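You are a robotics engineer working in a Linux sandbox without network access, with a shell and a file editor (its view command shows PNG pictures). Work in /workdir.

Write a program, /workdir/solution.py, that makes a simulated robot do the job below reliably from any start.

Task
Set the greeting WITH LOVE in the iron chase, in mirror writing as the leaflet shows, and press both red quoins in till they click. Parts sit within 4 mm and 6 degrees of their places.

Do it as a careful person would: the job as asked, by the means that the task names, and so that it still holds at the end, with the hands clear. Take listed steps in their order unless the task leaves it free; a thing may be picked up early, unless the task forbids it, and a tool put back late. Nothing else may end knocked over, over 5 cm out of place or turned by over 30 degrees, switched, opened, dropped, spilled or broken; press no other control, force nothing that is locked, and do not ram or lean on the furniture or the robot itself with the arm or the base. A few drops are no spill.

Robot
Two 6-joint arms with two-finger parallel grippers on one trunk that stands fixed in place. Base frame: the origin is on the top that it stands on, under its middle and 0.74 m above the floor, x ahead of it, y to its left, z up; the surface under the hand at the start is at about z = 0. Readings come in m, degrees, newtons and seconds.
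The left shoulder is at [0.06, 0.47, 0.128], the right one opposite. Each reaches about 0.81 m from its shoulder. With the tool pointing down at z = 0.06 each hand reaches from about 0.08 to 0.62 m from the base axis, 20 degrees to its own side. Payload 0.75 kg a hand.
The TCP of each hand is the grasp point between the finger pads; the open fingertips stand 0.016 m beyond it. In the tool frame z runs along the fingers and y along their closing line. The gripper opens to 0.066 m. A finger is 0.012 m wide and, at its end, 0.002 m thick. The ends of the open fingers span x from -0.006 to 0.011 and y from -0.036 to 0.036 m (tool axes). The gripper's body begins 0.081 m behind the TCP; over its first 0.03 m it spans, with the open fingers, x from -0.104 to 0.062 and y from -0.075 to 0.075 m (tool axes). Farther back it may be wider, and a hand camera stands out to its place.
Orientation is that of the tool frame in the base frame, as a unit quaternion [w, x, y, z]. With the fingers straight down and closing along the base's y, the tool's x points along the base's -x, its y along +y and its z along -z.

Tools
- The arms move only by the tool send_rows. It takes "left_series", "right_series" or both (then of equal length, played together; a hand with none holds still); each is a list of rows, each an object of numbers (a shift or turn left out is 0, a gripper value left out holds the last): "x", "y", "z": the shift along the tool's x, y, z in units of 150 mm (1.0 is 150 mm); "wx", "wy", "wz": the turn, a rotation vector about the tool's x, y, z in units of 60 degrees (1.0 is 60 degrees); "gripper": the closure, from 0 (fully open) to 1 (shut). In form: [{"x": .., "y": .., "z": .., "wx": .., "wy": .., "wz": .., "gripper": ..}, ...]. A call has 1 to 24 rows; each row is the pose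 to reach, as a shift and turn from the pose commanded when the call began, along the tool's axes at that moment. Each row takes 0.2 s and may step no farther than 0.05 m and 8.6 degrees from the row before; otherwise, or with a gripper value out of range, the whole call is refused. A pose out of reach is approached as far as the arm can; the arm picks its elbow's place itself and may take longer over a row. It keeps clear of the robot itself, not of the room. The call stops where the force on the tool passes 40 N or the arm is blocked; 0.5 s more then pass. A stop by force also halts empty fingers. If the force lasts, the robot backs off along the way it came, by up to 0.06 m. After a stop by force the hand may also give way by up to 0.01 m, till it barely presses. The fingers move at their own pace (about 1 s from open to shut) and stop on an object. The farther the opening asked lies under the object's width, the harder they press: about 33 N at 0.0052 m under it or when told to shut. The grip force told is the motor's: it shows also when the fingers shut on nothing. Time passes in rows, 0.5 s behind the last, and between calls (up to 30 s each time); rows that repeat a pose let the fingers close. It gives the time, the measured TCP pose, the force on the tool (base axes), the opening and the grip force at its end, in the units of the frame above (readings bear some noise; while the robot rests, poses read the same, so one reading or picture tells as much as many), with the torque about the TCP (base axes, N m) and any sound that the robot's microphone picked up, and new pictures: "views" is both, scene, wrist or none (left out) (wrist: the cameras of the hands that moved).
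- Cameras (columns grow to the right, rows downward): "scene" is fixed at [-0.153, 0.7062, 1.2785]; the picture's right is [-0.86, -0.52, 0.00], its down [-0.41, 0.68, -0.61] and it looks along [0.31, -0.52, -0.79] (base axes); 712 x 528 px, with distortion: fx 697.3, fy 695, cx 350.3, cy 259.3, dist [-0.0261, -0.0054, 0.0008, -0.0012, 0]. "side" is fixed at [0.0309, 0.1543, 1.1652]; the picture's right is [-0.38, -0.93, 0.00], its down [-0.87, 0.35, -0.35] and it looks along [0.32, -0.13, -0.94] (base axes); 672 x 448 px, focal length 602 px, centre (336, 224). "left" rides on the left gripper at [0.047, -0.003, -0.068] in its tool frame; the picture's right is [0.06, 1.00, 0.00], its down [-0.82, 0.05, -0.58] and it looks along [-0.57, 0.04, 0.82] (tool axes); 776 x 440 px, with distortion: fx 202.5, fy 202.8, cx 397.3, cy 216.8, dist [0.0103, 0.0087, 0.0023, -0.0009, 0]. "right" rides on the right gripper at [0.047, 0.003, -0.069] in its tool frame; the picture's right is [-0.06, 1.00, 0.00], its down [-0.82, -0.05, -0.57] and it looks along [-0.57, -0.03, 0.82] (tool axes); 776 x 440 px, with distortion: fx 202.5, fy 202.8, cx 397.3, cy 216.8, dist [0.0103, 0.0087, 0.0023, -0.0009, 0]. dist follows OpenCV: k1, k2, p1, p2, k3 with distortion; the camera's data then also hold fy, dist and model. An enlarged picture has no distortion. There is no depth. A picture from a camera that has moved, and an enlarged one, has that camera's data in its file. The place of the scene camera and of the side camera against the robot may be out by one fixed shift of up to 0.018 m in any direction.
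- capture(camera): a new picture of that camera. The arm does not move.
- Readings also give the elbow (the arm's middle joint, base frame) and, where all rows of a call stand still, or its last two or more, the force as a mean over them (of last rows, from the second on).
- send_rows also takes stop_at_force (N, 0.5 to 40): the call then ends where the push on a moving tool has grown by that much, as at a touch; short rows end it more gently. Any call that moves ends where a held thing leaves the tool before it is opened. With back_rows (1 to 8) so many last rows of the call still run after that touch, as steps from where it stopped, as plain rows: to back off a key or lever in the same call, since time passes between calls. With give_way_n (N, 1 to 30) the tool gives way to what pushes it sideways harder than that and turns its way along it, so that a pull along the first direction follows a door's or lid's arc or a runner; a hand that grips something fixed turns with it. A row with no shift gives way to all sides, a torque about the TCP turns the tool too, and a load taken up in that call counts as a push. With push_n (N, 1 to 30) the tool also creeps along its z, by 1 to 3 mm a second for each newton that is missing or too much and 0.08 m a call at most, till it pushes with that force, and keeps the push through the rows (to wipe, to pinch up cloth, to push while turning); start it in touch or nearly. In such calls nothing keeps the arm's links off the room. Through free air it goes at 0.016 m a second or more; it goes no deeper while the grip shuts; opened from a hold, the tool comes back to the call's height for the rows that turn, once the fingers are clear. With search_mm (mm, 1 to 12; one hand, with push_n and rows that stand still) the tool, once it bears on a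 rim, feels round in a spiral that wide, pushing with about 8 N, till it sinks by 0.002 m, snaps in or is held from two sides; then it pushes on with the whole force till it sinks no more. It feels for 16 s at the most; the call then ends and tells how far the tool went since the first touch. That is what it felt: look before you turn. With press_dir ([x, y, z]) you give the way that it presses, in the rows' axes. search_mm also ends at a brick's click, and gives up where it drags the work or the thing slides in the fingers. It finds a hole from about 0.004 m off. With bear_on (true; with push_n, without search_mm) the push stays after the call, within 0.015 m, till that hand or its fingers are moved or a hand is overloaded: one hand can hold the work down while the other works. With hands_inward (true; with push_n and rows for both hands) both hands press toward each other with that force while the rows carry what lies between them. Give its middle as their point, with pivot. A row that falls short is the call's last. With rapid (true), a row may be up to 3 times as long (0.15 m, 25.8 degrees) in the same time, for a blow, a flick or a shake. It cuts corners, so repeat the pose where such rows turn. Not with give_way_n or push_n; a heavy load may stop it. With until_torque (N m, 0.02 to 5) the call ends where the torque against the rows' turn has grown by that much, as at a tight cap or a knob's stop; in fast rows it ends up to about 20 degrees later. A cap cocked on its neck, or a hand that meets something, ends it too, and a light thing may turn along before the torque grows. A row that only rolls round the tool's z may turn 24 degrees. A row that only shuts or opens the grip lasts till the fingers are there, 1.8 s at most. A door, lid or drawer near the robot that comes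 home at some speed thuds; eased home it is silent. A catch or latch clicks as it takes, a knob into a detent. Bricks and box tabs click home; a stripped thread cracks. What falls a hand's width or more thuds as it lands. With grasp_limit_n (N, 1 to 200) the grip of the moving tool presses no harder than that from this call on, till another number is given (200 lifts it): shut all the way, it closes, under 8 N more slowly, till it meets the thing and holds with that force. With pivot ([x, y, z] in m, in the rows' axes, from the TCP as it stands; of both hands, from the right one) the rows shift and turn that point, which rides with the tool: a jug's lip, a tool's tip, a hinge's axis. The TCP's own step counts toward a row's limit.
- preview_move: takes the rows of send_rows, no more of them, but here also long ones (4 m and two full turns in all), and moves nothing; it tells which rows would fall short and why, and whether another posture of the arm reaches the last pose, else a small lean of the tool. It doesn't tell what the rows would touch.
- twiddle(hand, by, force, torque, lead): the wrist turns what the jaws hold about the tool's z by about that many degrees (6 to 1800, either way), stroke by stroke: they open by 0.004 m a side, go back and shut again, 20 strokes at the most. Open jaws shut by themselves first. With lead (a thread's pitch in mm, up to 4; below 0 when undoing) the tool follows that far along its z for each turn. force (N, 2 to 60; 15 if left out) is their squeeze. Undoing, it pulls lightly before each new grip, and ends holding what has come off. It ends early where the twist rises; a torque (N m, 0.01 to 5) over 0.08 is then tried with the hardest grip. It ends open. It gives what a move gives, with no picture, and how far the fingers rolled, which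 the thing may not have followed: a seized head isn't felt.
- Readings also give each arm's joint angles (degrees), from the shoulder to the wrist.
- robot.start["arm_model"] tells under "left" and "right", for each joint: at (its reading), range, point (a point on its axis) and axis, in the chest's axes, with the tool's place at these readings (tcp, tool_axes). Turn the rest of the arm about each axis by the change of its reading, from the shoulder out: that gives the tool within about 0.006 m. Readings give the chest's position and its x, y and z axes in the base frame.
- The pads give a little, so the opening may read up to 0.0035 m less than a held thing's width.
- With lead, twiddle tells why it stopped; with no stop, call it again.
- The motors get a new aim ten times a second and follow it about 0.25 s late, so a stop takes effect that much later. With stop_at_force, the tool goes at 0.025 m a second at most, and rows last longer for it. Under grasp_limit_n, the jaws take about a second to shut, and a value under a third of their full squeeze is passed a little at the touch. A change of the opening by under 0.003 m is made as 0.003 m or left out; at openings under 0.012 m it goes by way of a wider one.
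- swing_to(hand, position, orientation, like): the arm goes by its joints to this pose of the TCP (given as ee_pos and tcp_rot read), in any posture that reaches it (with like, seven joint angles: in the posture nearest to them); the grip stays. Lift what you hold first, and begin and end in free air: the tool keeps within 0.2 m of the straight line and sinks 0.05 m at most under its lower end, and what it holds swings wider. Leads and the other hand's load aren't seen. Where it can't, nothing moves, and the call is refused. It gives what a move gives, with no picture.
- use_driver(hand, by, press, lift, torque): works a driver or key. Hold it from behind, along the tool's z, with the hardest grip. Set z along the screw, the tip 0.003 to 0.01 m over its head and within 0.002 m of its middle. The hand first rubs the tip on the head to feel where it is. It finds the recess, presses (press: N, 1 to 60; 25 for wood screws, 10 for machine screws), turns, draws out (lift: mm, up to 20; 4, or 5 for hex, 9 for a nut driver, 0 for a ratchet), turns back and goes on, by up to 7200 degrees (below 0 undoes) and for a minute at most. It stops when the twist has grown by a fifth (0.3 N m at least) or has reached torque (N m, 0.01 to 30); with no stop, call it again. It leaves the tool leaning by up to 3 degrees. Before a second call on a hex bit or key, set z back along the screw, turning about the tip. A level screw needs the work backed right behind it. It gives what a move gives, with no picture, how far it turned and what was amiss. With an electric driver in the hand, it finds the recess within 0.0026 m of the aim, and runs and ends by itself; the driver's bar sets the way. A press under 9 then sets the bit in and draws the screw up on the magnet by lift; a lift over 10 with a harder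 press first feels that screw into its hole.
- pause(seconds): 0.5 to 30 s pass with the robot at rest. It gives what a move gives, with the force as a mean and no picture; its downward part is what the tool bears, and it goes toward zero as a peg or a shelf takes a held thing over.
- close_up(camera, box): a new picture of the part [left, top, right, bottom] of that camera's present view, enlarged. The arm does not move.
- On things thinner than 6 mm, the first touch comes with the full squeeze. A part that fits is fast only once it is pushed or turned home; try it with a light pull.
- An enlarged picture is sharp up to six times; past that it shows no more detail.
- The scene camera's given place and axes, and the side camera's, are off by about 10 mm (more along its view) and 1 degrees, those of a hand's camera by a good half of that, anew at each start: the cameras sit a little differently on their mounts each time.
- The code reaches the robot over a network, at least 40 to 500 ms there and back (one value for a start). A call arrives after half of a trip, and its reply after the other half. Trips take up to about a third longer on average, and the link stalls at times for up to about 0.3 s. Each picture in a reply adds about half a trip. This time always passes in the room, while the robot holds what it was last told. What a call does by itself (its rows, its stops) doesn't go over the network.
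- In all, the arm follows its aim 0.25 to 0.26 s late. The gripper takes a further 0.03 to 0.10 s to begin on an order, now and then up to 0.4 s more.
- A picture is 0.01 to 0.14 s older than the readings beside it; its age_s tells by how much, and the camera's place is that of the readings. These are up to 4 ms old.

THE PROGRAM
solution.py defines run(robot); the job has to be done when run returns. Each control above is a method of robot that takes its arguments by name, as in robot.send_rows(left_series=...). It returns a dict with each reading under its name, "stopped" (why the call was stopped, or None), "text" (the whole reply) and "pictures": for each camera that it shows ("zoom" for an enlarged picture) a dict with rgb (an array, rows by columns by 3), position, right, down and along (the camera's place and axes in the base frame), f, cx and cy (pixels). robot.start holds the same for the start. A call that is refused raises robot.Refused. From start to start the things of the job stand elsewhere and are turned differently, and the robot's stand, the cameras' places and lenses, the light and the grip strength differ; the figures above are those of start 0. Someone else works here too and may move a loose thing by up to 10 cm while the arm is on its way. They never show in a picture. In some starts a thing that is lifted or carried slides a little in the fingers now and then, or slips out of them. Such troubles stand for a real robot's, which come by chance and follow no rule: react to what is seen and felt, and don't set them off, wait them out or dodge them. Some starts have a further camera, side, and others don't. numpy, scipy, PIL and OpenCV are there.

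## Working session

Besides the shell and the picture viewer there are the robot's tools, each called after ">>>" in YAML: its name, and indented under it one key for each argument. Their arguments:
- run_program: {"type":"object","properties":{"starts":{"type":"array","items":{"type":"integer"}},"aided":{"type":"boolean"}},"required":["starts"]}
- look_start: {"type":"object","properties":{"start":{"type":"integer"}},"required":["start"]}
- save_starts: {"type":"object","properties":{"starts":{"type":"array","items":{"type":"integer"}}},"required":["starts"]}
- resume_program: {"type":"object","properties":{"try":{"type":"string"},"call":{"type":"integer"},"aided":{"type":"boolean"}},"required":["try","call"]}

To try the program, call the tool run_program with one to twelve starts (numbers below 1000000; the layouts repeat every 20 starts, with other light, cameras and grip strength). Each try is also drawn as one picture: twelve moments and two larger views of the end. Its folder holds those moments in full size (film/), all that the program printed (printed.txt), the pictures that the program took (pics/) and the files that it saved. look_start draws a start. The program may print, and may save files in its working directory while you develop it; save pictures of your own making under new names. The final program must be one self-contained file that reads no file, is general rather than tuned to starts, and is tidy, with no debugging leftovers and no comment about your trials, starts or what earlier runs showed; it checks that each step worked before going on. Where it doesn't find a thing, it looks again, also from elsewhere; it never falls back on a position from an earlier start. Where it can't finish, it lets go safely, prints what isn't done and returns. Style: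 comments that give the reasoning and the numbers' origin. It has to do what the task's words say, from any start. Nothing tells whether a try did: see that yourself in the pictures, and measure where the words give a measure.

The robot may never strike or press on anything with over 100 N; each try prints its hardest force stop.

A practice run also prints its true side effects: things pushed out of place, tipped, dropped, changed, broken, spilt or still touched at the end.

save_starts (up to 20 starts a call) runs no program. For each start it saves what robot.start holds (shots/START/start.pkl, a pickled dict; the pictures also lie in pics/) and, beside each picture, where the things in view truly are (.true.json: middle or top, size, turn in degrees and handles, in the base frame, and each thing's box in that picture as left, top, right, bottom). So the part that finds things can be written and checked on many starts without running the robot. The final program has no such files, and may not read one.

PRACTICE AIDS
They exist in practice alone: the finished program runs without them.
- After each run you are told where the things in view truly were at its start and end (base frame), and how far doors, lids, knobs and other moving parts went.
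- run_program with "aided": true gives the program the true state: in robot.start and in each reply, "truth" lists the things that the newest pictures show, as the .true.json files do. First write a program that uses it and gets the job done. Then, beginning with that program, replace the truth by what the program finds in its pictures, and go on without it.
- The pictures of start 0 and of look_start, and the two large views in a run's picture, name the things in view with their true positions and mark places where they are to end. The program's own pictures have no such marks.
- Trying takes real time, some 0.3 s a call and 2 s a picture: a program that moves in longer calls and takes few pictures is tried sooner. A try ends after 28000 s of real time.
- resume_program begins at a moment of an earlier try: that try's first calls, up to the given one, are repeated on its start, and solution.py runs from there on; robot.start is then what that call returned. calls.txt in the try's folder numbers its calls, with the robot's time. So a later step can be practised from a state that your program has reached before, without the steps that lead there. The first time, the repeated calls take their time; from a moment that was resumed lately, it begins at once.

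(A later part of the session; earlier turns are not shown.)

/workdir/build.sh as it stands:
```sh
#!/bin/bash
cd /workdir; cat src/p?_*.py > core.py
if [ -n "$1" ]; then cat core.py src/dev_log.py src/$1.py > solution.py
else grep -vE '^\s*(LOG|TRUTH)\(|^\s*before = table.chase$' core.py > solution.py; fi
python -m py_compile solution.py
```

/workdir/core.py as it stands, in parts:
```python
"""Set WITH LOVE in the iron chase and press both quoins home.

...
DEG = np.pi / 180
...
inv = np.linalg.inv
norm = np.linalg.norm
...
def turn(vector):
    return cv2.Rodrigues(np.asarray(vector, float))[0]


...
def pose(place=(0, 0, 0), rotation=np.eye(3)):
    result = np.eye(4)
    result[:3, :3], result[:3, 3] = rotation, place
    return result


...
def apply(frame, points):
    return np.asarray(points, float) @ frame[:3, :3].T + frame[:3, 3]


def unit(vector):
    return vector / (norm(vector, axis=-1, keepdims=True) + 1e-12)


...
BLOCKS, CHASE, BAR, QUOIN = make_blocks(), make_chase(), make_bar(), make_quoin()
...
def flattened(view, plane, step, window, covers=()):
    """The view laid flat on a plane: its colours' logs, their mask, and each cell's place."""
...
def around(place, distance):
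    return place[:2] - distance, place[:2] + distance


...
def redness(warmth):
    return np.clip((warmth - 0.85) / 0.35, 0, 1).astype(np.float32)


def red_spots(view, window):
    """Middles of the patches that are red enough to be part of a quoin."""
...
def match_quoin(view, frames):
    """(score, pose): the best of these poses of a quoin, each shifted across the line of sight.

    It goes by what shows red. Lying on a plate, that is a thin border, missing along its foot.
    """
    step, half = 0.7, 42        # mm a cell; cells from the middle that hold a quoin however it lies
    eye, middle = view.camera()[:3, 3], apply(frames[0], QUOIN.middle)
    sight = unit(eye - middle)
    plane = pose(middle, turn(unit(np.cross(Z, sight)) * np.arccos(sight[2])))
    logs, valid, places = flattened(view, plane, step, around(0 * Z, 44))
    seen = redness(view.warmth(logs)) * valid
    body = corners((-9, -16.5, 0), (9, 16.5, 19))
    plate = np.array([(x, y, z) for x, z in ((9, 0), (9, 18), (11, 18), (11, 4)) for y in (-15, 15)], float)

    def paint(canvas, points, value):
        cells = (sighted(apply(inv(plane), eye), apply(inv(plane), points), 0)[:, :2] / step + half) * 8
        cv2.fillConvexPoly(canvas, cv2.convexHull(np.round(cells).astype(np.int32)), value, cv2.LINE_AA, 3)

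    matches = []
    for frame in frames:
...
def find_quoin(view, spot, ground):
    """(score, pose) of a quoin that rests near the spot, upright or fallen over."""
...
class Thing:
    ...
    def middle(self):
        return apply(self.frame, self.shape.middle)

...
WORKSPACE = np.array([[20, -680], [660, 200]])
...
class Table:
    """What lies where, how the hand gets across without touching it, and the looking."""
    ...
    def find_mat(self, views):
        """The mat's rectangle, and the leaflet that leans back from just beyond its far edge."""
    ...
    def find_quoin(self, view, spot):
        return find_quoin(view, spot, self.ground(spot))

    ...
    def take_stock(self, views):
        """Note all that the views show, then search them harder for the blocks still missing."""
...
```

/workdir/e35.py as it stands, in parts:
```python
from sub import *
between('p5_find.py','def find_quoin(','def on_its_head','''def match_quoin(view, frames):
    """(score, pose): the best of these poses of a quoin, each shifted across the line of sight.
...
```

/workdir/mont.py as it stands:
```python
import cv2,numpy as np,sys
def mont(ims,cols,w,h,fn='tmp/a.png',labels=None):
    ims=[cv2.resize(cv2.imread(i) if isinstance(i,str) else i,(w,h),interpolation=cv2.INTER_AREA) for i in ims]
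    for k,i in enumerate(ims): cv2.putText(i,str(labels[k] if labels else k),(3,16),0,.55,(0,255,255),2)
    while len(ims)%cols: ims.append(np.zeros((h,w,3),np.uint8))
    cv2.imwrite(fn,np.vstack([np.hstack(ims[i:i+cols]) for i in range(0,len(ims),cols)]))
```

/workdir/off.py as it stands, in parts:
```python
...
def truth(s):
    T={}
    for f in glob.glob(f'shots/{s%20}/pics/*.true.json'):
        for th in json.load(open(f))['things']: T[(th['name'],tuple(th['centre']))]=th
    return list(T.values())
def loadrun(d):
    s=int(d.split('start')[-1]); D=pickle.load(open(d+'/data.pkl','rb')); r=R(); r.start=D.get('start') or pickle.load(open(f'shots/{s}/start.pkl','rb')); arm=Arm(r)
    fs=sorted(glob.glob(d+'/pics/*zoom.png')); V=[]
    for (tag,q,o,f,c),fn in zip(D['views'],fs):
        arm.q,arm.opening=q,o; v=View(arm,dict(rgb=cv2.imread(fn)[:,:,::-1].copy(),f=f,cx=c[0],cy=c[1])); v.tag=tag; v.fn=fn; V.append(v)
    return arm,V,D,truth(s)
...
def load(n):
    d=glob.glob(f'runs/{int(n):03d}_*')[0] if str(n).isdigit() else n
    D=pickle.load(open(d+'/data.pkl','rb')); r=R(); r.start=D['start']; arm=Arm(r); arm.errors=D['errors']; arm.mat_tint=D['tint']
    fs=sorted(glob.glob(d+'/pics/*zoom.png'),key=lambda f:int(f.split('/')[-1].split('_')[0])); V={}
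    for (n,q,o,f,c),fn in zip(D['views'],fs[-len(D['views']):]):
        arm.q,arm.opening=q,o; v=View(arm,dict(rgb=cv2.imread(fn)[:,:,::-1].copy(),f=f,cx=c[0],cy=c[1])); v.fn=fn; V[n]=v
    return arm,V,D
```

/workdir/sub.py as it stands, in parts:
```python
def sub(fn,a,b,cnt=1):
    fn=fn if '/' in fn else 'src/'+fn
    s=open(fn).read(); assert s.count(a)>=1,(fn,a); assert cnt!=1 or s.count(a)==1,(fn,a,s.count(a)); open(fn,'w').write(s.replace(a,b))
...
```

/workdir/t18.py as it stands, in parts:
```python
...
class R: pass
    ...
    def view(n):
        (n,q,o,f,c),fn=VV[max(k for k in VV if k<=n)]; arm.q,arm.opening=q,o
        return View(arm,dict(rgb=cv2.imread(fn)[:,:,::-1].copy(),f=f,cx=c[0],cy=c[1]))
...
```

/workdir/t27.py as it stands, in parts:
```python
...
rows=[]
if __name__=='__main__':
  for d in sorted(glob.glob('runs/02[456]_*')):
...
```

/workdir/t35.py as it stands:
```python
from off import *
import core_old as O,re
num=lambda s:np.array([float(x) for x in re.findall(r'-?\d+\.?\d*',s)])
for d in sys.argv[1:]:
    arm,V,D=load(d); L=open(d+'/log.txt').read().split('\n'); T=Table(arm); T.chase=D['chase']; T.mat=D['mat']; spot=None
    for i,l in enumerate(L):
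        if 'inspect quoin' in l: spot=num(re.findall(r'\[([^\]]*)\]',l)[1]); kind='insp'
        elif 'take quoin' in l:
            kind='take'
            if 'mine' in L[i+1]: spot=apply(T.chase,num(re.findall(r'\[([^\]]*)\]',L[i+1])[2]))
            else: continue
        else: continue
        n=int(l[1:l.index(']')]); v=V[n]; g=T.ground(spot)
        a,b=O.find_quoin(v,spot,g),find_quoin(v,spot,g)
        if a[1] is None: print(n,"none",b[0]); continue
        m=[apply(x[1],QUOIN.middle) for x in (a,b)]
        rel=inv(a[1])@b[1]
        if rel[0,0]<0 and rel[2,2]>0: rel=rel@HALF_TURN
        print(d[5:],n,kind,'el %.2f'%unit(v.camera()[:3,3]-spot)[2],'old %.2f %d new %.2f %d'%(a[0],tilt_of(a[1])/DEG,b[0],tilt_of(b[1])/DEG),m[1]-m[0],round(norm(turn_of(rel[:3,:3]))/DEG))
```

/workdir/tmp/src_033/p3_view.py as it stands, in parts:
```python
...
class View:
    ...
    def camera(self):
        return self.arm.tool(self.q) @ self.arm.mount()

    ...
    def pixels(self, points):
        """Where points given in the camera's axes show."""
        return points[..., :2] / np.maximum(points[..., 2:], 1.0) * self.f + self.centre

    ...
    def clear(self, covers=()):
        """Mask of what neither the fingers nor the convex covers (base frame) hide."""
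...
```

View /workdir/tmp/a.png

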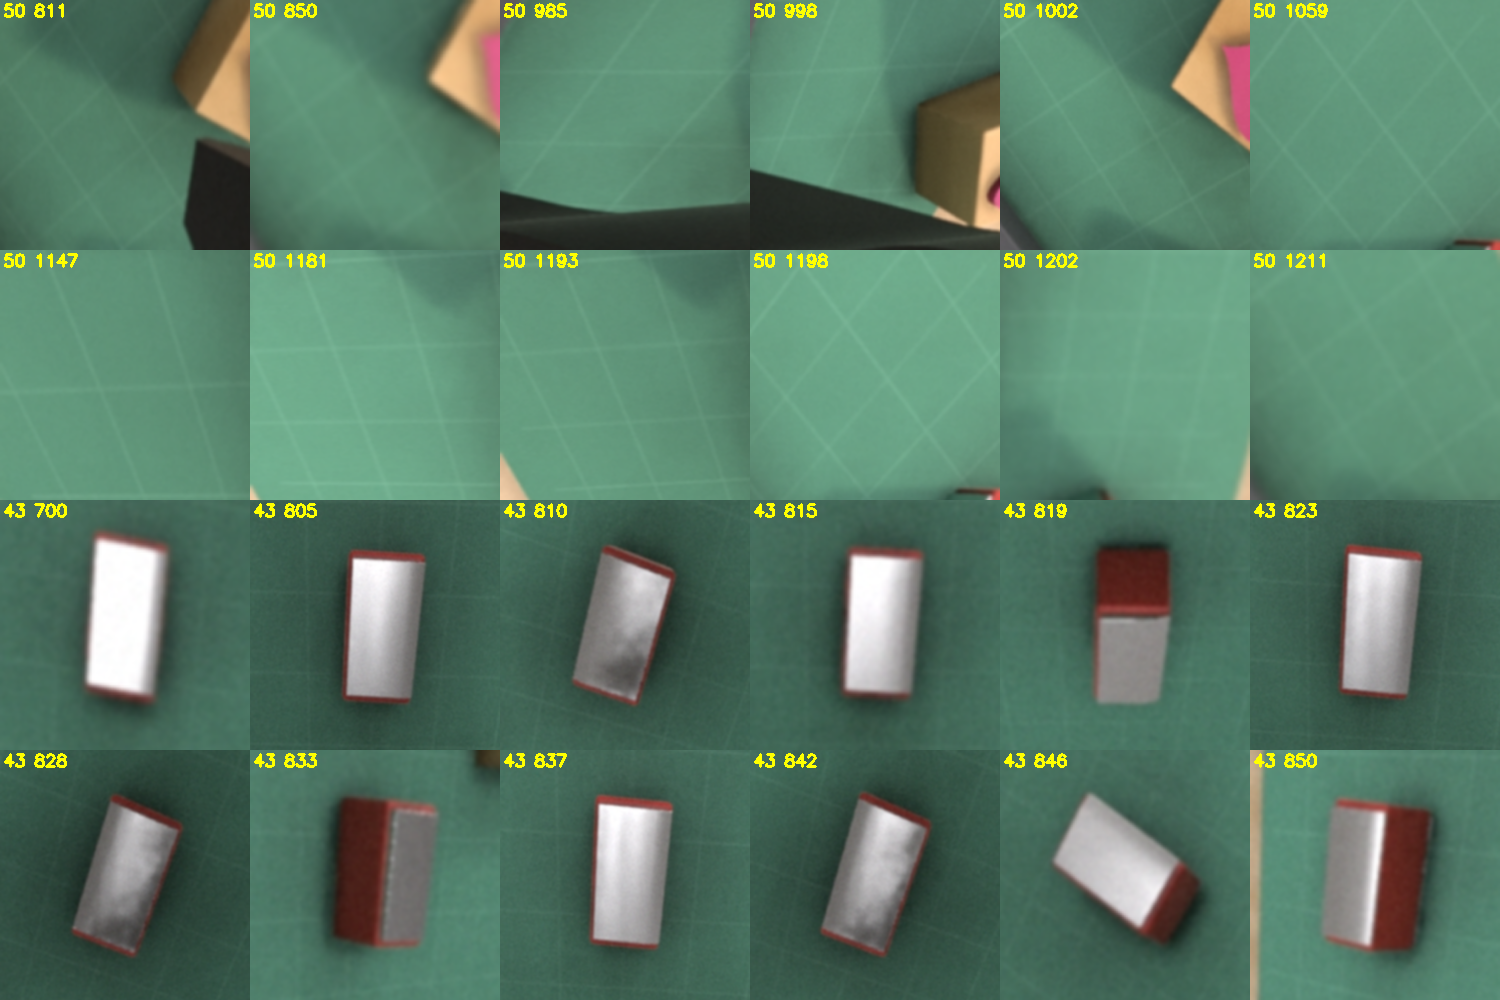

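```bash
cd /workdir && cat > t39.py <<'E'
from off import *
ims=[];lab=[]
for d,w,c,cy,n0 in (('runs/035_start50',(244,-143,20),(350,-217),-90,1460),('runs/035_start43',(369,-430,20),(327,-211),-89,680),('runs/034_start107',(172,-408,11),(350,-217),-90,580),('runs/034_start87',(172,-408,11),(350,-217),-90,545)):
    arm,V,D=load(d); T=Table(arm); T.chase=D['chase']; T.mat=D['mat']
    spot=apply(T.chase@inv(pose((*c,9),turn(cy*DEG*Z))),np.array(w,float)); k=0
    for n,v in V.items():
        if n<n0: continue
        s=apply(inv(v.camera()),spot); p=v.pixels(s[None])[0]
        if s[2]<0 or not(30<p[0]<v.width-30 and 30<p[1]<v.height-30) or v.clear()[int(p[1]),int(p[0])]==0: continue
        rs=[r for r in red_spots(v,WORKSPACE) if norm((r-spot)[:2])<30]
        sc,f=T.find_quoin(v,spot)
        print(d[-2:],n,'el %.2f d %.0f mm/px %.2f'%(unit(v.camera()[:3,3]-spot)[2],norm(s),s[2]/v.f),'spots',len(rs),'score %.2f'%sc,f[2,:3],f[:2,2],apply(f,QUOIN.middle)-spot,[round(float(T.find_quoin(v,r)[0]),2) for r in rs])
        h=int(35*v.f/s[2]); x,y=p.astype(int); ims.append(cv2.resize(v.rgb[max(0,y-h):y+h,max(0,x-h):x+h,::-1],(250,250),interpolation=cv2.INTER_CUBIC)); lab.append(f'{d[-2:]} {n}'); k+=1
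        if k==(2 if n0<600 else 10): break
mont(ims,6,250,250,labels=lab)
E
python t39.py; cat src/p3_view.py
```

```text
50 1466 el 1.00 d 188 mm/px 0.35 spots 2 score 0.61 [-1.  0.  0.] [1. 0.] [0.06 0.71 1.15] [0.37, 0.41]
50 1471 el 1.00 d 186 mm/px 0.34 spots 1 score 0.59 [-1.  0.  0.] [-1.  0.] [1.52 0.89 1.15] [0.42]
50 1476 el 1.00 d 266 mm/px 0.57 spots 0 score 0.38 [-1.  0.  0.] [1. 0.] [-0.64  0.73  1.15] []
50 1485 el 0.67 d 262 mm/px 0.56 spots 1 score 0.95 [-0.  0.  1.] [ 0. -0.] [-15.6    1.23  -1.95] [0.95]
50 1495 el 0.99 d 186 mm/px 0.36 spots 2 score 0.49 [-1.  0.  0.] [1. 0.] [2.08 0.72 1.15] [0.32, 0.41]
50 1499 el 0.67 d 264 mm/px 0.57 spots 1 score 0.91 [-1.  0.  0.] [1. 0.] [0.8  2.06 1.15] [0.9]
50 1503 el 1.00 d 187 mm/px 0.35 spots 2 score 0.57 [-1.  0.  0.] [1. 0.] [0.06 0.73 1.15] [0.34, 0.4]
50 1508 el 1.00 d 185 mm/px 0.34 spots 1 score 0.59 [-1.  0.  0.] [-1.  0.] [0.83 0.91 1.15] [0.39]
50 1513 el 0.79 d 266 mm/px 0.57 spots 1 score 0.85 [-1.  0.  0.] [-1.  0.] [-1.86  2.88  1.15] [0.85]
50 1517 el 0.92 d 265 mm/px 0.57 spots 1 score 0.84 [-1.  0.  0.] [1. 0.] [1.26 0.46 1.15] [0.83]
43 682 el 1.00 d 186 mm/px 0.32 spots 1 score 0.54 [-1.  0.  0.] [-0. -1.] [0.01 0.81 1.26] [0.36]
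43 687 el 1.00 d 188 mm/px 0.34 spots 2 score 0.53 [-1.  0.  0.] [-0. -1.] [-0.5   0.85  1.26] [0.34, 0.28]
43 700 el 1.00 d 347 mm/px 0.68 spots 0 score 0.03 [-1.  0.  0.] [ 0.1  -0.99] [-0.54  0.9   1.26] []
43 805 el 1.00 d 186 mm/px 0.30 spots 1 score 0.62 [-1.  0.  0.] [0. 1.] [0.75 0.74 1.26] [0.35]
43 810 el 0.99 d 188 mm/px 0.34 spots 1 score 0.50 [-1.  0.  0.] [-0. -1.] [-0.47  0.79  1.26] [0.36]
43 815 el 1.00 d 266 mm/px 0.57 spots 1 score 0.30 [-1.  0.  0.] [0. 1.] [-0.67  0.06  1.26] [0.23]
43 819 el 0.68 d 261 mm/px 0.55 spots 1 score 0.93 [-1.  0.  0.] [ 0.1  -0.99] [0.91 2.19 1.26] [0.91]
43 823 el 1.00 d 186 mm/px 0.32 spots 2 score 0.61 [-1.  0.  0.] [0. 1.] [-0.69  0.1   1.26] [0.37, 0.31]
43 828 el 1.00 d 186 mm/px 0.34 spots 1 score 0.63 [-1.  0.  0.] [-0. -1.] [-0.5   0.16  1.26] [0.34]
43 833 el 0.70 d 270 mm/px 0.57 spots 1 score 0.93 [-1.  0.  0.] [0. 1.] [-0.61  2.89  1.26] [0.93]
07 582 el 0.97 d 186 mm/px 0.36 spots 1 score 0.64 [-1.  0.  0.] [-0.87  0.5 ] [-1.63 -0.4   1.93] [0.59]
07 766 el 0.47 d 136 mm/px 0.12 spots 0 score 0.95 [-1.  0.  0.] [-0.87  0.5 ] [-4.23 -3.94  1.93] []
87 546 el 0.97 d 185 mm/px 0.35 spots 2 score 0.56 [-1.  0.  0.] [-0.87  0.5 ] [-2.87  0.71 -0.47] [0.43, 0.57]
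87 710 el 0.49 d 137 mm/px 0.13 spots 1 score 0.97 [-1.  0.  0.] [-0.91  0.41] [-1.72 -3.35 -0.47] [0.95]
# ---------------------------------------------------------------- pictures

# Cross-sections of one finger in tool axes, from the task's figures and the hand camera's
# pictures: z, then for the inner and the outer face its y from the pad's tip and its range of x.
FINGER = np.array([[16, 0, -2, 8.3, 1.6, -2, 8.3], [0, 1.5, -9, 11.5, 10, -7, 9.5],
                   [-35, 5, -23, 21, 29, -18, 13], [-70, 5, -30, 28, 32, -26, 18]], float)
CLEAR_RAY = unit(np.array([-0.08, 0, 1]))   # in tool axes: the camera's view past the fingers


def finger_corners(opening, side):
    return np.array([(x, side * (opening / 2 + y), row[0]) for row in FINGER
                     for y, *span in (row[1:4], row[4:]) for x in span])


class View:
    """An enlarged picture of the hand camera, with the arm's posture at that moment."""

    def __init__(self, arm, picture):
        self.arm, self.q, self.opening = arm, arm.q, arm.opening
        self.f, self.centre = picture['f'], np.array([picture['cx'], picture['cy']])
        self.rgb = cv2.GaussianBlur(picture['rgb'], (0, 0), 0.8)
        self.height, self.width = self.rgb.shape[:2]

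    def camera(self):
        return self.arm.tool(self.q) @ self.arm.mount()

    def warmth(self, logs):
        return logs @ WARM - self.arm.mat_tint

    def warmth_at(self, points):
        """The warmth at points of the base frame; not a number where they are out of sight."""
        pixels = self.pixels(apply(inv(self.camera()), [points]))
        warmth = self.warmth(np.log(self.sample(self.rgb, pixels) + 4.0))
        return np.where(self.sample(self.clear(), pixels) > 0, warmth, np.nan)[0]

    def pixels(self, points):
        """Where points given in the camera's axes show."""
        return points[..., :2] / np.maximum(points[..., 2:], 1.0) * self.f + self.centre

    def sample(self, image, pixels):
        return cv2.remap(image, pixels.astype(np.float32), None, cv2.INTER_LINEAR,
                         borderMode=cv2.BORDER_REPLICATE)

    def clear(self, covers=()):
        """Mask of what neither the fingers nor the convex covers (base frame) hide."""
        mask = np.zeros((self.height, self.width), np.uint8)
        mask[3:-3, 3:-3] = 1
        to_camera = inv(self.camera())
        solids = [apply(to_camera, cover) for cover in covers]
        solids += [apply(inv(self.arm.mount()), finger_corners(self.opening, side)) for side in (-1, 1)]
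        for solid in solids:
            if solid[:, 2].max() > 1:
                hull = cv2.convexHull(np.clip(self.pixels(solid), -2e4, 2e4).astype(np.int32))
                cv2.fillConvexPoly(mask, hull, 0)
                cv2.polylines(mask, [hull], True, 0, int(self.f / 60) + 1)   # half a degree of margin
        return mask


def in_picture(arm, tool, points):
    """The pixels of points in the hand camera's plain picture, with the tool in this pose."""
    plain, seen = arm.robot.start['pictures']['right'], apply(inv(tool @ arm.mount()), points)
    return seen[:, :2] / np.maximum(seen[:, 2:], 1.0) * plain['f'] + (plain['cx'], plain['cy'])


def photograph(arm, points=None, margin=8):
    """Enlarge the part of the view that holds the points, or the strip beside the fingers."""
    size = np.array(arm.robot.start['pictures']['right']['rgb'].shape[1::-1])
    low, high = size * (0.245, 0), size * (0.76, 0.515)
    if points is not None:
        pixels = in_picture(arm, arm.tool(), points)
        # Farther down and out, the picture shows little but the gripper.
        low, high = np.clip([pixels.min(0) - margin, pixels.max(0) + margin], size * (0.19, 0), size * (0.81, 0.62))
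        # Keep the picture's shape, and no more than the six times that stay sharp.
        half = size / 2 * max(((high - low) / size).max(), 1 / 6)
        middle = np.clip((low + high) / 2, half, size - half)
        low, high = middle - half, middle + half
    reply = arm.robot.close_up(camera='right', box=[int(v) for v in np.r_[low, high]])
    return View(arm, reply['pictures']['zoom'])


def viewpoint(arm, point, distance, spin=0.0, lean=0.0, side=0.0):
    """A tool pose that has the point in clear view; it leans out as far as reach demands."""
    bearing = np.arctan2(*(point - arm.shoulder)[1::-1])
    seen = arm.mount()[:3, 3] + distance * CLEAR_RAY
    for more in np.arange(0, 50, 5) * DEG:
        axes = turn(bearing * Z) @ turn(-(lean + more) * Y) @ turn(side * X) @ DOWN @ turn(spin * Z)
        tool = pose(point - axes @ seen, axes)
        q = arm.solve(tool)
        if q is not None and q[2] > 45 * DEG:
            return tool
    return None
```

View /workdir/tmp/a.png

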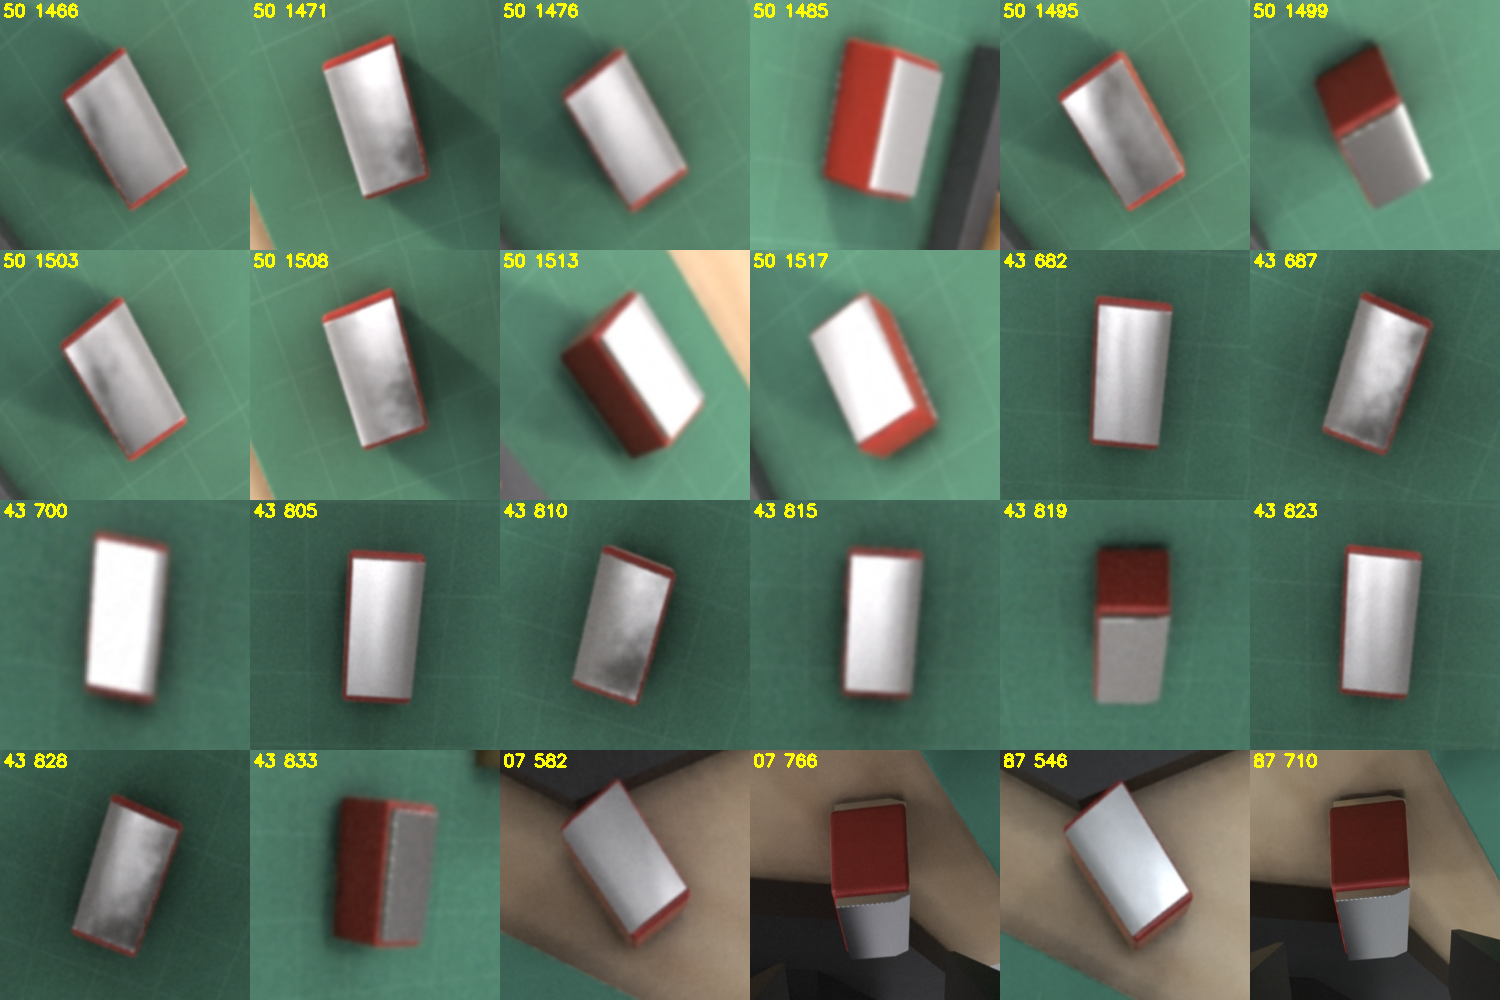

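```bash
cd /workdir && cp core.py core_old.py && python - <<'E'
from sub import *
sub('p5_find.py','''    logs, valid, places = flattened(view, plane, step, around(0 * Z, 44))
    seen = redness(view.warmth(logs)) * valid
''','''    logs, valid, places = flattened(view, plane, step, around(0 * Z, 50))
    # Blur thins that border out, so a line that is warmer than both its sides counts as red too.
    warmth = np.float32(view.warmth(logs))
    line = cv2.morphologyEx(warmth, cv2.MORPH_TOPHAT, np.ones((5, 5), np.uint8))
    seen = np.maximum(redness(warmth), np.clip(4 * line - 0.2, 0, 1)) * valid
''')
E
./build.sh dev_f; python t39.py; python t35.py runs/034_start8[457] runs/035_start{48,62,59} 2>&1 | cut -c1-130
```

```text
50 1466 el 1.00 d 188 mm/px 0.35 spots 2 score 0.87 [-1.  0.  0.] [1. 0.] [0.36 1.01 1.15] [0.88, 0.82]
50 1471 el 1.00 d 186 mm/px 0.34 spots 1 score 0.88 [-1.  0.  0.] [1. 0.] [0.42 1.19 1.15] [0.87]
50 1476 el 1.00 d 266 mm/px 0.57 spots 0 score 0.83 [-1.  0.  0.] [1. 0.] [0.36 1.03 1.15] []
50 1485 el 0.67 d 262 mm/px 0.56 spots 1 score 0.95 [-1.  0.  0.] [1. 0.] [0.36 1.13 1.15] [0.95]
50 1495 el 0.99 d 186 mm/px 0.36 spots 2 score 0.86 [-1.  0.  0.] [-1.  0.] [0.97 1.02 1.15] [0.87, 0.82]
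50 1499 el 0.67 d 264 mm/px 0.57 spots 1 score 0.92 [-1.  0.  0.] [1. 0.] [0.39 1.44 1.15] [0.89]
50 1503 el 1.00 d 187 mm/px 0.35 spots 2 score 0.87 [-1.  0.  0.] [1. 0.] [0.36 1.03 1.15] [0.88, 0.83]
50 1508 el 1.00 d 185 mm/px 0.34 spots 1 score 0.88 [-1.  0.  0.] [1. 0.] [0.43 1.21 1.15] [0.85]
50 1513 el 0.79 d 266 mm/px 0.57 spots 1 score 0.87 [-1.  0.  0.] [-1.  0.] [-2.34  2.5   1.15] [0.87]
50 1517 el 0.92 d 265 mm/px 0.57 spots 1 score 0.89 [-1.  0.  0.] [1. 0.] [1.59 0.02 1.15] [0.88]
43 682 el 1.00 d 186 mm/px 0.32 spots 1 score 0.91 [-1.  0.  0.] [-0. -1.] [-0.4   1.11  1.26] [0.92]
43 687 el 1.00 d 188 mm/px 0.34 spots 2 score 0.91 [-1.  0.  0.] [-0. -1.] [-0.2   1.15  1.26] [0.92, 0.84]
43 700 el 1.00 d 347 mm/px 0.68 spots 0 score 0.72 [-1.  0.  0.] [-0. -1.] [-0.94  0.5   1.26] []
43 805 el 1.00 d 186 mm/px 0.30 spots 1 score 0.89 [-1.  0.  0.] [-0. -1.] [1.05 1.74 1.26] [0.9]
43 810 el 0.99 d 188 mm/px 0.34 spots 1 score 0.89 [-1.  0.  0.] [-0. -1.] [-0.17  1.09  1.26] [0.89]
43 815 el 1.00 d 266 mm/px 0.57 spots 1 score 0.82 [-1.  0.  0.] [-0. -1.] [-0.37  1.06  1.26] [0.83]
43 819 el 0.68 d 261 mm/px 0.55 spots 1 score 0.94 [-1.  0.  0.] [-0. -1.] [1.34 1.09 1.26] [0.92]
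43 823 el 1.00 d 186 mm/px 0.32 spots 2 score 0.89 [-1.  0.  0.] [-0. -1.] [-0.39  1.1   1.26] [0.9, 0.87]
43 828 el 1.00 d 186 mm/px 0.34 spots 1 score 0.91 [-1.  0.  0.] [-0. -1.] [-0.19  1.16  1.26] [0.93]
43 833 el 0.70 d 270 mm/px 0.57 spots 1 score 0.93 [-1.  0.  0.] [0. 1.] [-0.32  2.32  1.26] [0.92]
07 582 el 0.97 d 186 mm/px 0.36 spots 1 score 0.75 [-1.  0.  0.] [-0.87  0.5 ] [-0.6  -0.79  1.93] [0.75]
07 766 el 0.47 d 136 mm/px 0.12 spots 0 score 0.94 [-1.  0.  0.] [-0.87  0.5 ] [-4.05 -4.6   1.93] []
87 546 el 0.97 d 185 mm/px 0.35 spots 2 score 0.73 [-1.  0.  0.] [-0.87  0.5 ] [-1.85  0.32 -0.47] [0.61, 0.78]
87 710 el 0.49 d 137 mm/px 0.13 spots 1 score 0.97 [-1.  0.  0.] [-0.91  0.41] [-2.09 -2.98 -0.47] [0.94]
034_start84 580 insp el 1.00 old 0.98 0 new 0.98 0 [ 0.   -0.   -0.02] 0
034_start84 646 take el 0.99 old 0.98 0 new 0.98 0 [ 0.   -0.   -0.01] 0
034_start84 680 take el 0.93 old 0.98 0 new 0.98 0 [-0.  0. -0.] 0
034_start84 734 insp el 1.00 old 0.97 0 new 0.97 0 [ 0.    0.01 -0.06] 0
034_start84 738 take el 0.94 old 0.98 0 new 0.98 0 [-0. -0.  0.] 0
034_start85 565 insp el 1.00 old 0.98 0 new 0.98 0 [-0.    0.01  0.02] 0
034_start85 571 take el 0.96 old 0.98 0 new 0.98 0 [ 0.   -0.    0.01] 0
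034_start85 624 insp el 1.00 old 0.98 0 new 0.98 0 [0.   0.01 0.04] 0
034_start85 735 take el 1.00 old 0.98 0 new 0.98 0 [ 0.01  0.01 -0.04] 0
034_start85 755 take el 0.96 old 0.98 0 new 0.98 0 [ 0.   -0.    0.02] 0
034_start87 486 insp el 1.00 old 0.97 0 new 0.97 0 [ 0.  0. -0.] 0
034_start87 491 take el 0.97 old 0.98 0 new 0.98 0 [-0.    0.   -0.01] 0
034_start87 546 insp el 0.96 old 0.56 90 new 0.73 90 [0.31 0.31 0.  ] 0
034_start87 710 take el 0.49 old 0.98 90 new 0.97 90 [ 0.19 -0.59  0.  ] 0
034_start87 767 take el 0.87 old 0.89 90 new 0.90 90 [0.34 0.3  0.  ] 0
034_start87 792 take el 0.97 old 0.98 0 new 0.98 0 [ 0.    0.   -0.01] 0
035_start48 73 insp el 1.00 old 0.97 0 new 0.97 0 [-0.    0.   -0.01] 0
035_start48 85 insp el 1.00 old 0.97 0 new 0.97 0 [ 0.01  0.   -0.04] 0
035_start48 673 insp el 1.00 old 0.98 0 new 0.98 0 [-0.   -0.    0.02] 0
035_start48 701 take el 0.94 old 0.93 0 new 0.93 0 [ 0. -0. -0.] 0
035_start48 732 insp el 1.00 old 0.96 0 new 0.97 0 [-0.   -0.   -0.02] 0
035_start48 736 take el 0.95 old 0.98 0 new 0.98 0 [ 0. -0.  0.] 0
035_start48 784 insp el 1.00 old 0.74 90 new 0.89 90 [-0.4  0.3  0. ] 0
035_start48 818 insp el 1.00 old 0.73 90 new 0.84 90 [0.3 0.3 0. ] 0
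035_start48 823 insp el 1.00 old 0.64 90 new 0.89 90 [0.3 0.3 0. ] 0
035_start48 836 insp el 1.00 old 0.68 90 new 0.87 90 [-0.4  0.3  0. ] 0
035_start48 871 take el 0.90 old 0.85 90 new 0.81 90 [ 0.3  -0.44  0.  ] 0
035_start48 900 insp el 1.00 old 0.98 0 new 0.97 0 [ 0.    0.   -0.02] 0
035_start48 905 take el 0.95 old 0.98 0 new 0.98 0 [-0.01  0.01 -0.03] 0
035_start62 75 insp el 1.00 old 0.98 0 new 0.98 0 [0.   0.   0.01] 0
035_start62 89 insp el 1.00 old 0.97 0 new 0.97 0 [ 0.   -0.    0.02] 0
035_start62 697 insp el 1.00 old 0.98 0 new 0.98 0 [-0.  0.  0.] 0
035_start62 702 take el 0.95 old 0.98 0 new 0.98 0 [ 0.   -0.    0.01] 0
035_start62 756 insp el 1.00 old 0.97 0 new 0.96 0 [-0.   -0.   -0.02] 0
035_start62 762 take el 0.94 old 0.98 0 new 0.98 0 [-0.  0. -0.] 0
035_start59 71 insp el 1.00 old 0.98 0 new 0.98 0 [-0.    0.    0.01] 0
035_start59 84 insp el 1.00 old 0.97 0 new 0.97 0 [ 0.   -0.   -0.01] 0
035_start59 708 insp el 1.00 old 0.98 0 new 0.98 0 [-0.    0.    0.02] 0
035_start59 712 take el 0.94 old 0.98 0 new 0.98 0 [0. 0. 0.] 0
035_start59 770 insp el 1.00 old 0.97 0 new 0.97 0 [-0.    0.   -0.01] 0
035_start59 802 take el 0.94 old 0.98 0 new 0.98 0 [-0.    0.01 -0.02] 0
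035_start59 825 insp el 1.00 old 0.96 0 new 0.97 0 [ 0.   -0.    0.04] 0
035_start59 829 take el 0.94 old 0.98 0 new 0.98 0 [ 0.   -0.01  0.02] 0
```

```bash
cd /workdir && nproc && cat > t40.py <<'E'
from off import *
import multiprocessing as mp, core_old as O
def one(d):
    try:
        arm,V,D=load(d); out=[]
        views=list(V.values())[:7]
        Tt=truth(int(d.split('start')[-1])); ch=[t for t in Tt if t['name']=='iron chase'][0]
        C=D['chase']@inv(pose(np.array(ch['centre'])*1000-8*Z,turn(ch['yaw']*DEG*Z)))
        Q=[apply(C,np.array(t['centre'])*1000) for t in Tt if 'quoin' in t['name']]
        T=Table(arm); T.chase=D['chase']; T.mat=D['mat']; T.take_stock(views)
        new=[(round(float(t.score),2),round(min(norm((t.middle()-q)[:2]) for q in Q))) for t in T.things if t.shape is QUOIN]
        return d[5:],sorted(new)[::-1],len(T.things)
    except Exception as e: return d,repr(e)
if __name__=='__main__':
    ds=[d for d in sorted(glob.glob('runs/0[23]*')) if glob.glob(d+'/data.pkl') and int(d[5:8])>=27 and int(d[5:8])!=35]
    cv2.setNumThreads(1)
    for r in mp.Pool(4).imap(one,ds): print(*r,flush=True)
E
OMP_NUM_THREADS=1 timeout 570 python t40.py
```

```text
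2
028_start9 [(0.96, 161), (0.95, 2), (0.73, 107), (0.69, 227), (0.67, 282), (0.67, 174), (0.67, 49), (0.66, 93), (0.6, 122)] 21
029_start9 [(0.96, 160), (0.95, 3), (0.74, 100), (0.69, 226), (0.67, 280), (0.67, 172), (0.67, 48), (0.66, 187), (0.66, 92), (0.6, 121)] 22
030_start13 [(0.96, 0), (0.94, 0), (0.74, 82), (0.69, 271), (0.69, 240), (0.68, 96), (0.67, 349), (0.66, 129), (0.65, 228), (0.63, 151), (0.62, 182), (0.61, 296), (0.54, 349), (0.46, 269)] 28
030_start17 [(0.95, 3), (0.94, 2), (0.74, 172), (0.7, 323), (0.68, 157), (0.66, 369), (0.66, 270), (0.65, 191), (0.6, 229), (0.48, 311)] 24
030_start40 [(0.97, 1), (0.96, 1), (0.74, 90), (0.7, 248), (0.7, 156), (0.69, 287), (0.68, 95), (0.67, 347), (0.65, 230), (0.64, 215), (0.64, 124), (0.63, 149), (0.61, 157), (0.57, 179)] 28
030_start41 [(0.96, 2), (0.94, 0), (0.74, 255), (0.7, 119), (0.68, 174), (0.67, 138), (0.67, 123), (0.65, 84), (0.64, 178), (0.6, 119)] 24
031_start37 [(0.97, 3), (0.96, 2), (0.75, 172), (0.69, 325), (0.68, 157), (0.67, 369), (0.66, 201), (0.64, 256), (0.61, 229)] 23
031_start43 [(0.96, 4), (0.94, 2), (0.72, 154), (0.69, 343), (0.68, 392), (0.68, 196), (0.66, 447), (0.66, 225), (0.65, 330), (0.61, 402), (0.59, 251), (0.58, 284)] 26
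031_start45 [(0.97, 4), (0.97, 3), (0.89, 533), (0.74, 114), (0.71, 329), (0.71, 311), (0.68, 389), (0.68, 136), (0.67, 284), (0.67, 197), (0.65, 165), (0.64, 191), (0.6, 222)] 27
031_start46 [(0.97, 4), (0.95, 1), (0.71, 370), (0.71, 330), (0.69, 186), (0.67, 448), (0.67, 196), (0.67, 120), (0.66, 261), (0.65, 113), (0.62, 490), (0.59, 429)] 26
031_start48 [(0.97, 0), (0.96, 1), (0.74, 145), (0.72, 127), (0.71, 174), (0.7, 193), (0.68, 72), (0.67, 241), (0.66, 154), (0.65, 69), (0.64, 99), (0.63, 119), (0.62, 104), (0.56, 100)] 28
031_start52 [(0.98, 2), (0.96, 1), (0.74, 189), (0.71, 425), (0.71, 379), (0.68, 285), (0.68, 227), (0.67, 479), (0.66, 377), (0.65, 254), (0.6, 316)] 25
032_start43 [(0.96, 2), (0.95, 2), (0.72, 154), (0.7, 343), (0.68, 392), (0.68, 195), (0.66, 448), (0.66, 227), (0.65, 331), (0.61, 400), (0.6, 253), (0.58, 283)] 26
032_start44 [(0.95, 1), (0.73, 133), (0.7, 287), (0.69, 323), (0.68, 138), (0.68, 2), (0.67, 374), (0.66, 286), (0.66, 176), (0.65, 266), (0.63, 185), (0.6, 219)] 25
032_start47 [(0.98, 1), (0.89, 403), (0.79, 2), (0.74, 363), (0.69, 461), (0.68, 342), (0.67, 424), (0.66, 486), (0.65, 387), (0.61, 396), (0.54, 467)] 25
032_start50 [(0.94, 0), (0.94, 0), (0.73, 79), (0.7, 282), (0.69, 314), (0.68, 116), (0.67, 373), (0.67, 144), (0.66, 261), (0.57, 201)] 22
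032_start56 [(0.97, 1), (0.96, 1), (0.74, 129), (0.7, 326), (0.69, 378), (0.68, 180), (0.67, 437), (0.67, 205), (0.65, 314), (0.64, 237), (0.57, 268)] 26
032_start59 [(0.97, 0), (0.96, 1), (0.91, 445), (0.74, 86), (0.73, 170), (0.7, 318), (0.7, 269), (0.67, 376), (0.67, 119), (0.66, 280), (0.66, 255), (0.64, 174), (0.64, 143), (0.61, 254), (0.58, 207)] 28
034_start107 [(0.95, 1), (0.89, 403), (0.77, 2), (0.73, 367), (0.69, 463), (0.68, 470), (0.68, 341), (0.66, 488), (0.66, 435), (0.66, 387), (0.58, 395), (0.47, 364)] 26
034_start67 [(0.95, 0), (0.8, 1), (0.73, 368), (0.7, 465), (0.69, 470), (0.68, 340), (0.67, 449), (0.67, 387), (0.66, 490), (0.59, 394), (0.54, 471), (0.5, 365)] 26
034_start84 [(0.98, 1), (0.89, 13), (0.75, 134), (0.71, 323), (0.71, 201), (0.7, 378), (0.7, 267), (0.69, 136), (0.67, 184), (0.65, 169), (0.63, 214)] 25
034_start85 [(0.96, 2), (0.92, 4), (0.79, 532), (0.73, 114), (0.72, 310), (0.69, 331), (0.67, 385), (0.67, 283), (0.67, 172), (0.67, 138), (0.62, 189), (0.58, 224)] 26
034_start87 [(0.95, 1), (0.75, 2), (0.74, 366), (0.69, 462), (0.69, 342), (0.68, 467), (0.66, 485), (0.66, 432), (0.66, 386), (0.59, 394)] 24
```

```bash
cd /workdir && python - <<'E'
s=open('t40.py').read()
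s=s.replace("""        T=Table(arm); T.chase=D['chase']; T.mat=D['mat']; T.take_stock(views)
        new=[(round(float(t.score),2),round(min(norm((t.middle()-q)[:2]) for q in Q))) for t in T.things if t.shape is QUOIN]
        return d[5:],sorted(new)[::-1],len(T.things)""","""        for M in (O,core):
            T=M.Table(arm); T.chase=D['chase']; T.find_mat(views); T.take_stock(views)
            out.append(sorted([(round(float(t.score),2),round(min(norm((t.middle()-q)[:2]) for q in Q))) for t in T.things if t.shape is M.QUOIN])[::-1])
        return d[5:],*out,len(T.things)""").replace("Pool(4)","Pool(2)")
open('t40.py','w').write(s)
E
OMP_NUM_THREADS=1 timeout 575 python t40.py
```

```text
028_start9 [(0.96, 161), (0.94, 1)] [(0.96, 161), (0.95, 2)] 14
029_start9 [(0.96, 160), (0.94, 3)] [(0.96, 160), (0.95, 3)] 14
030_start13 [(0.96, 0), (0.93, 0)] [(0.96, 0), (0.94, 0)] 16
030_start17 [(0.94, 3), (0.94, 2)] [(0.95, 3), (0.94, 2)] 16
030_start40 [(0.97, 1), (0.95, 1)] [(0.97, 1), (0.96, 1)] 16
030_start41 [(0.96, 1), (0.94, 0)] [(0.96, 2), (0.94, 0)] 16
031_start37 [(0.96, 3), (0.96, 2)] [(0.97, 3), (0.96, 2)] 16
031_start43 [(0.95, 4), (0.94, 2)] [(0.96, 4), (0.94, 2)] 16
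031_start45 [(0.97, 4), (0.97, 3), (0.89, 533)] [(0.97, 4), (0.97, 3), (0.89, 533)] 17
031_start46 [(0.97, 4), (0.95, 1)] [(0.97, 4), (0.95, 1)] 16
031_start48 [(0.96, 4), (0.96, 1)] [(0.97, 0), (0.96, 1)] 16
031_start52 [(0.98, 2), (0.96, 1)] [(0.98, 2), (0.96, 1)] 16
032_start43 [(0.95, 2), (0.94, 2)] [(0.96, 2), (0.95, 2)] 16
032_start44 [(0.95, 1), (0.67, 3)] [(0.95, 1), (0.68, 2)] 15
032_start47 [(0.98, 1), (0.89, 404), (0.67, 2)] [(0.98, 1), (0.89, 403), (0.79, 2)] 17
032_start50 [(0.94, 0), (0.94, 0)] [(0.94, 0), (0.94, 0)] 14
032_start56 [(0.96, 1), (0.96, 1)] [(0.97, 1), (0.96, 1)] 17
032_start59 [(0.97, 0), (0.95, 1)] [(0.97, 0), (0.96, 1), (0.91, 445)] 16
034_start107 [(0.95, 1), (0.89, 402), (0.66, 2)] [(0.95, 1), (0.89, 403), (0.77, 2)] 17
034_start67 [(0.94, 0), (0.61, 1)] [(0.95, 0), (0.8, 1)] 16
034_start84 [(0.97, 1), (0.89, 13)] [(0.98, 1), (0.89, 13)] 16
034_start85 [(0.96, 2), (0.92, 4), (0.8, 532)] [(0.96, 2), (0.92, 4), (0.79, 532)] 17
034_start87 [(0.94, 1), (0.61, 3)] [(0.95, 1), (0.75, 2)] 16
```

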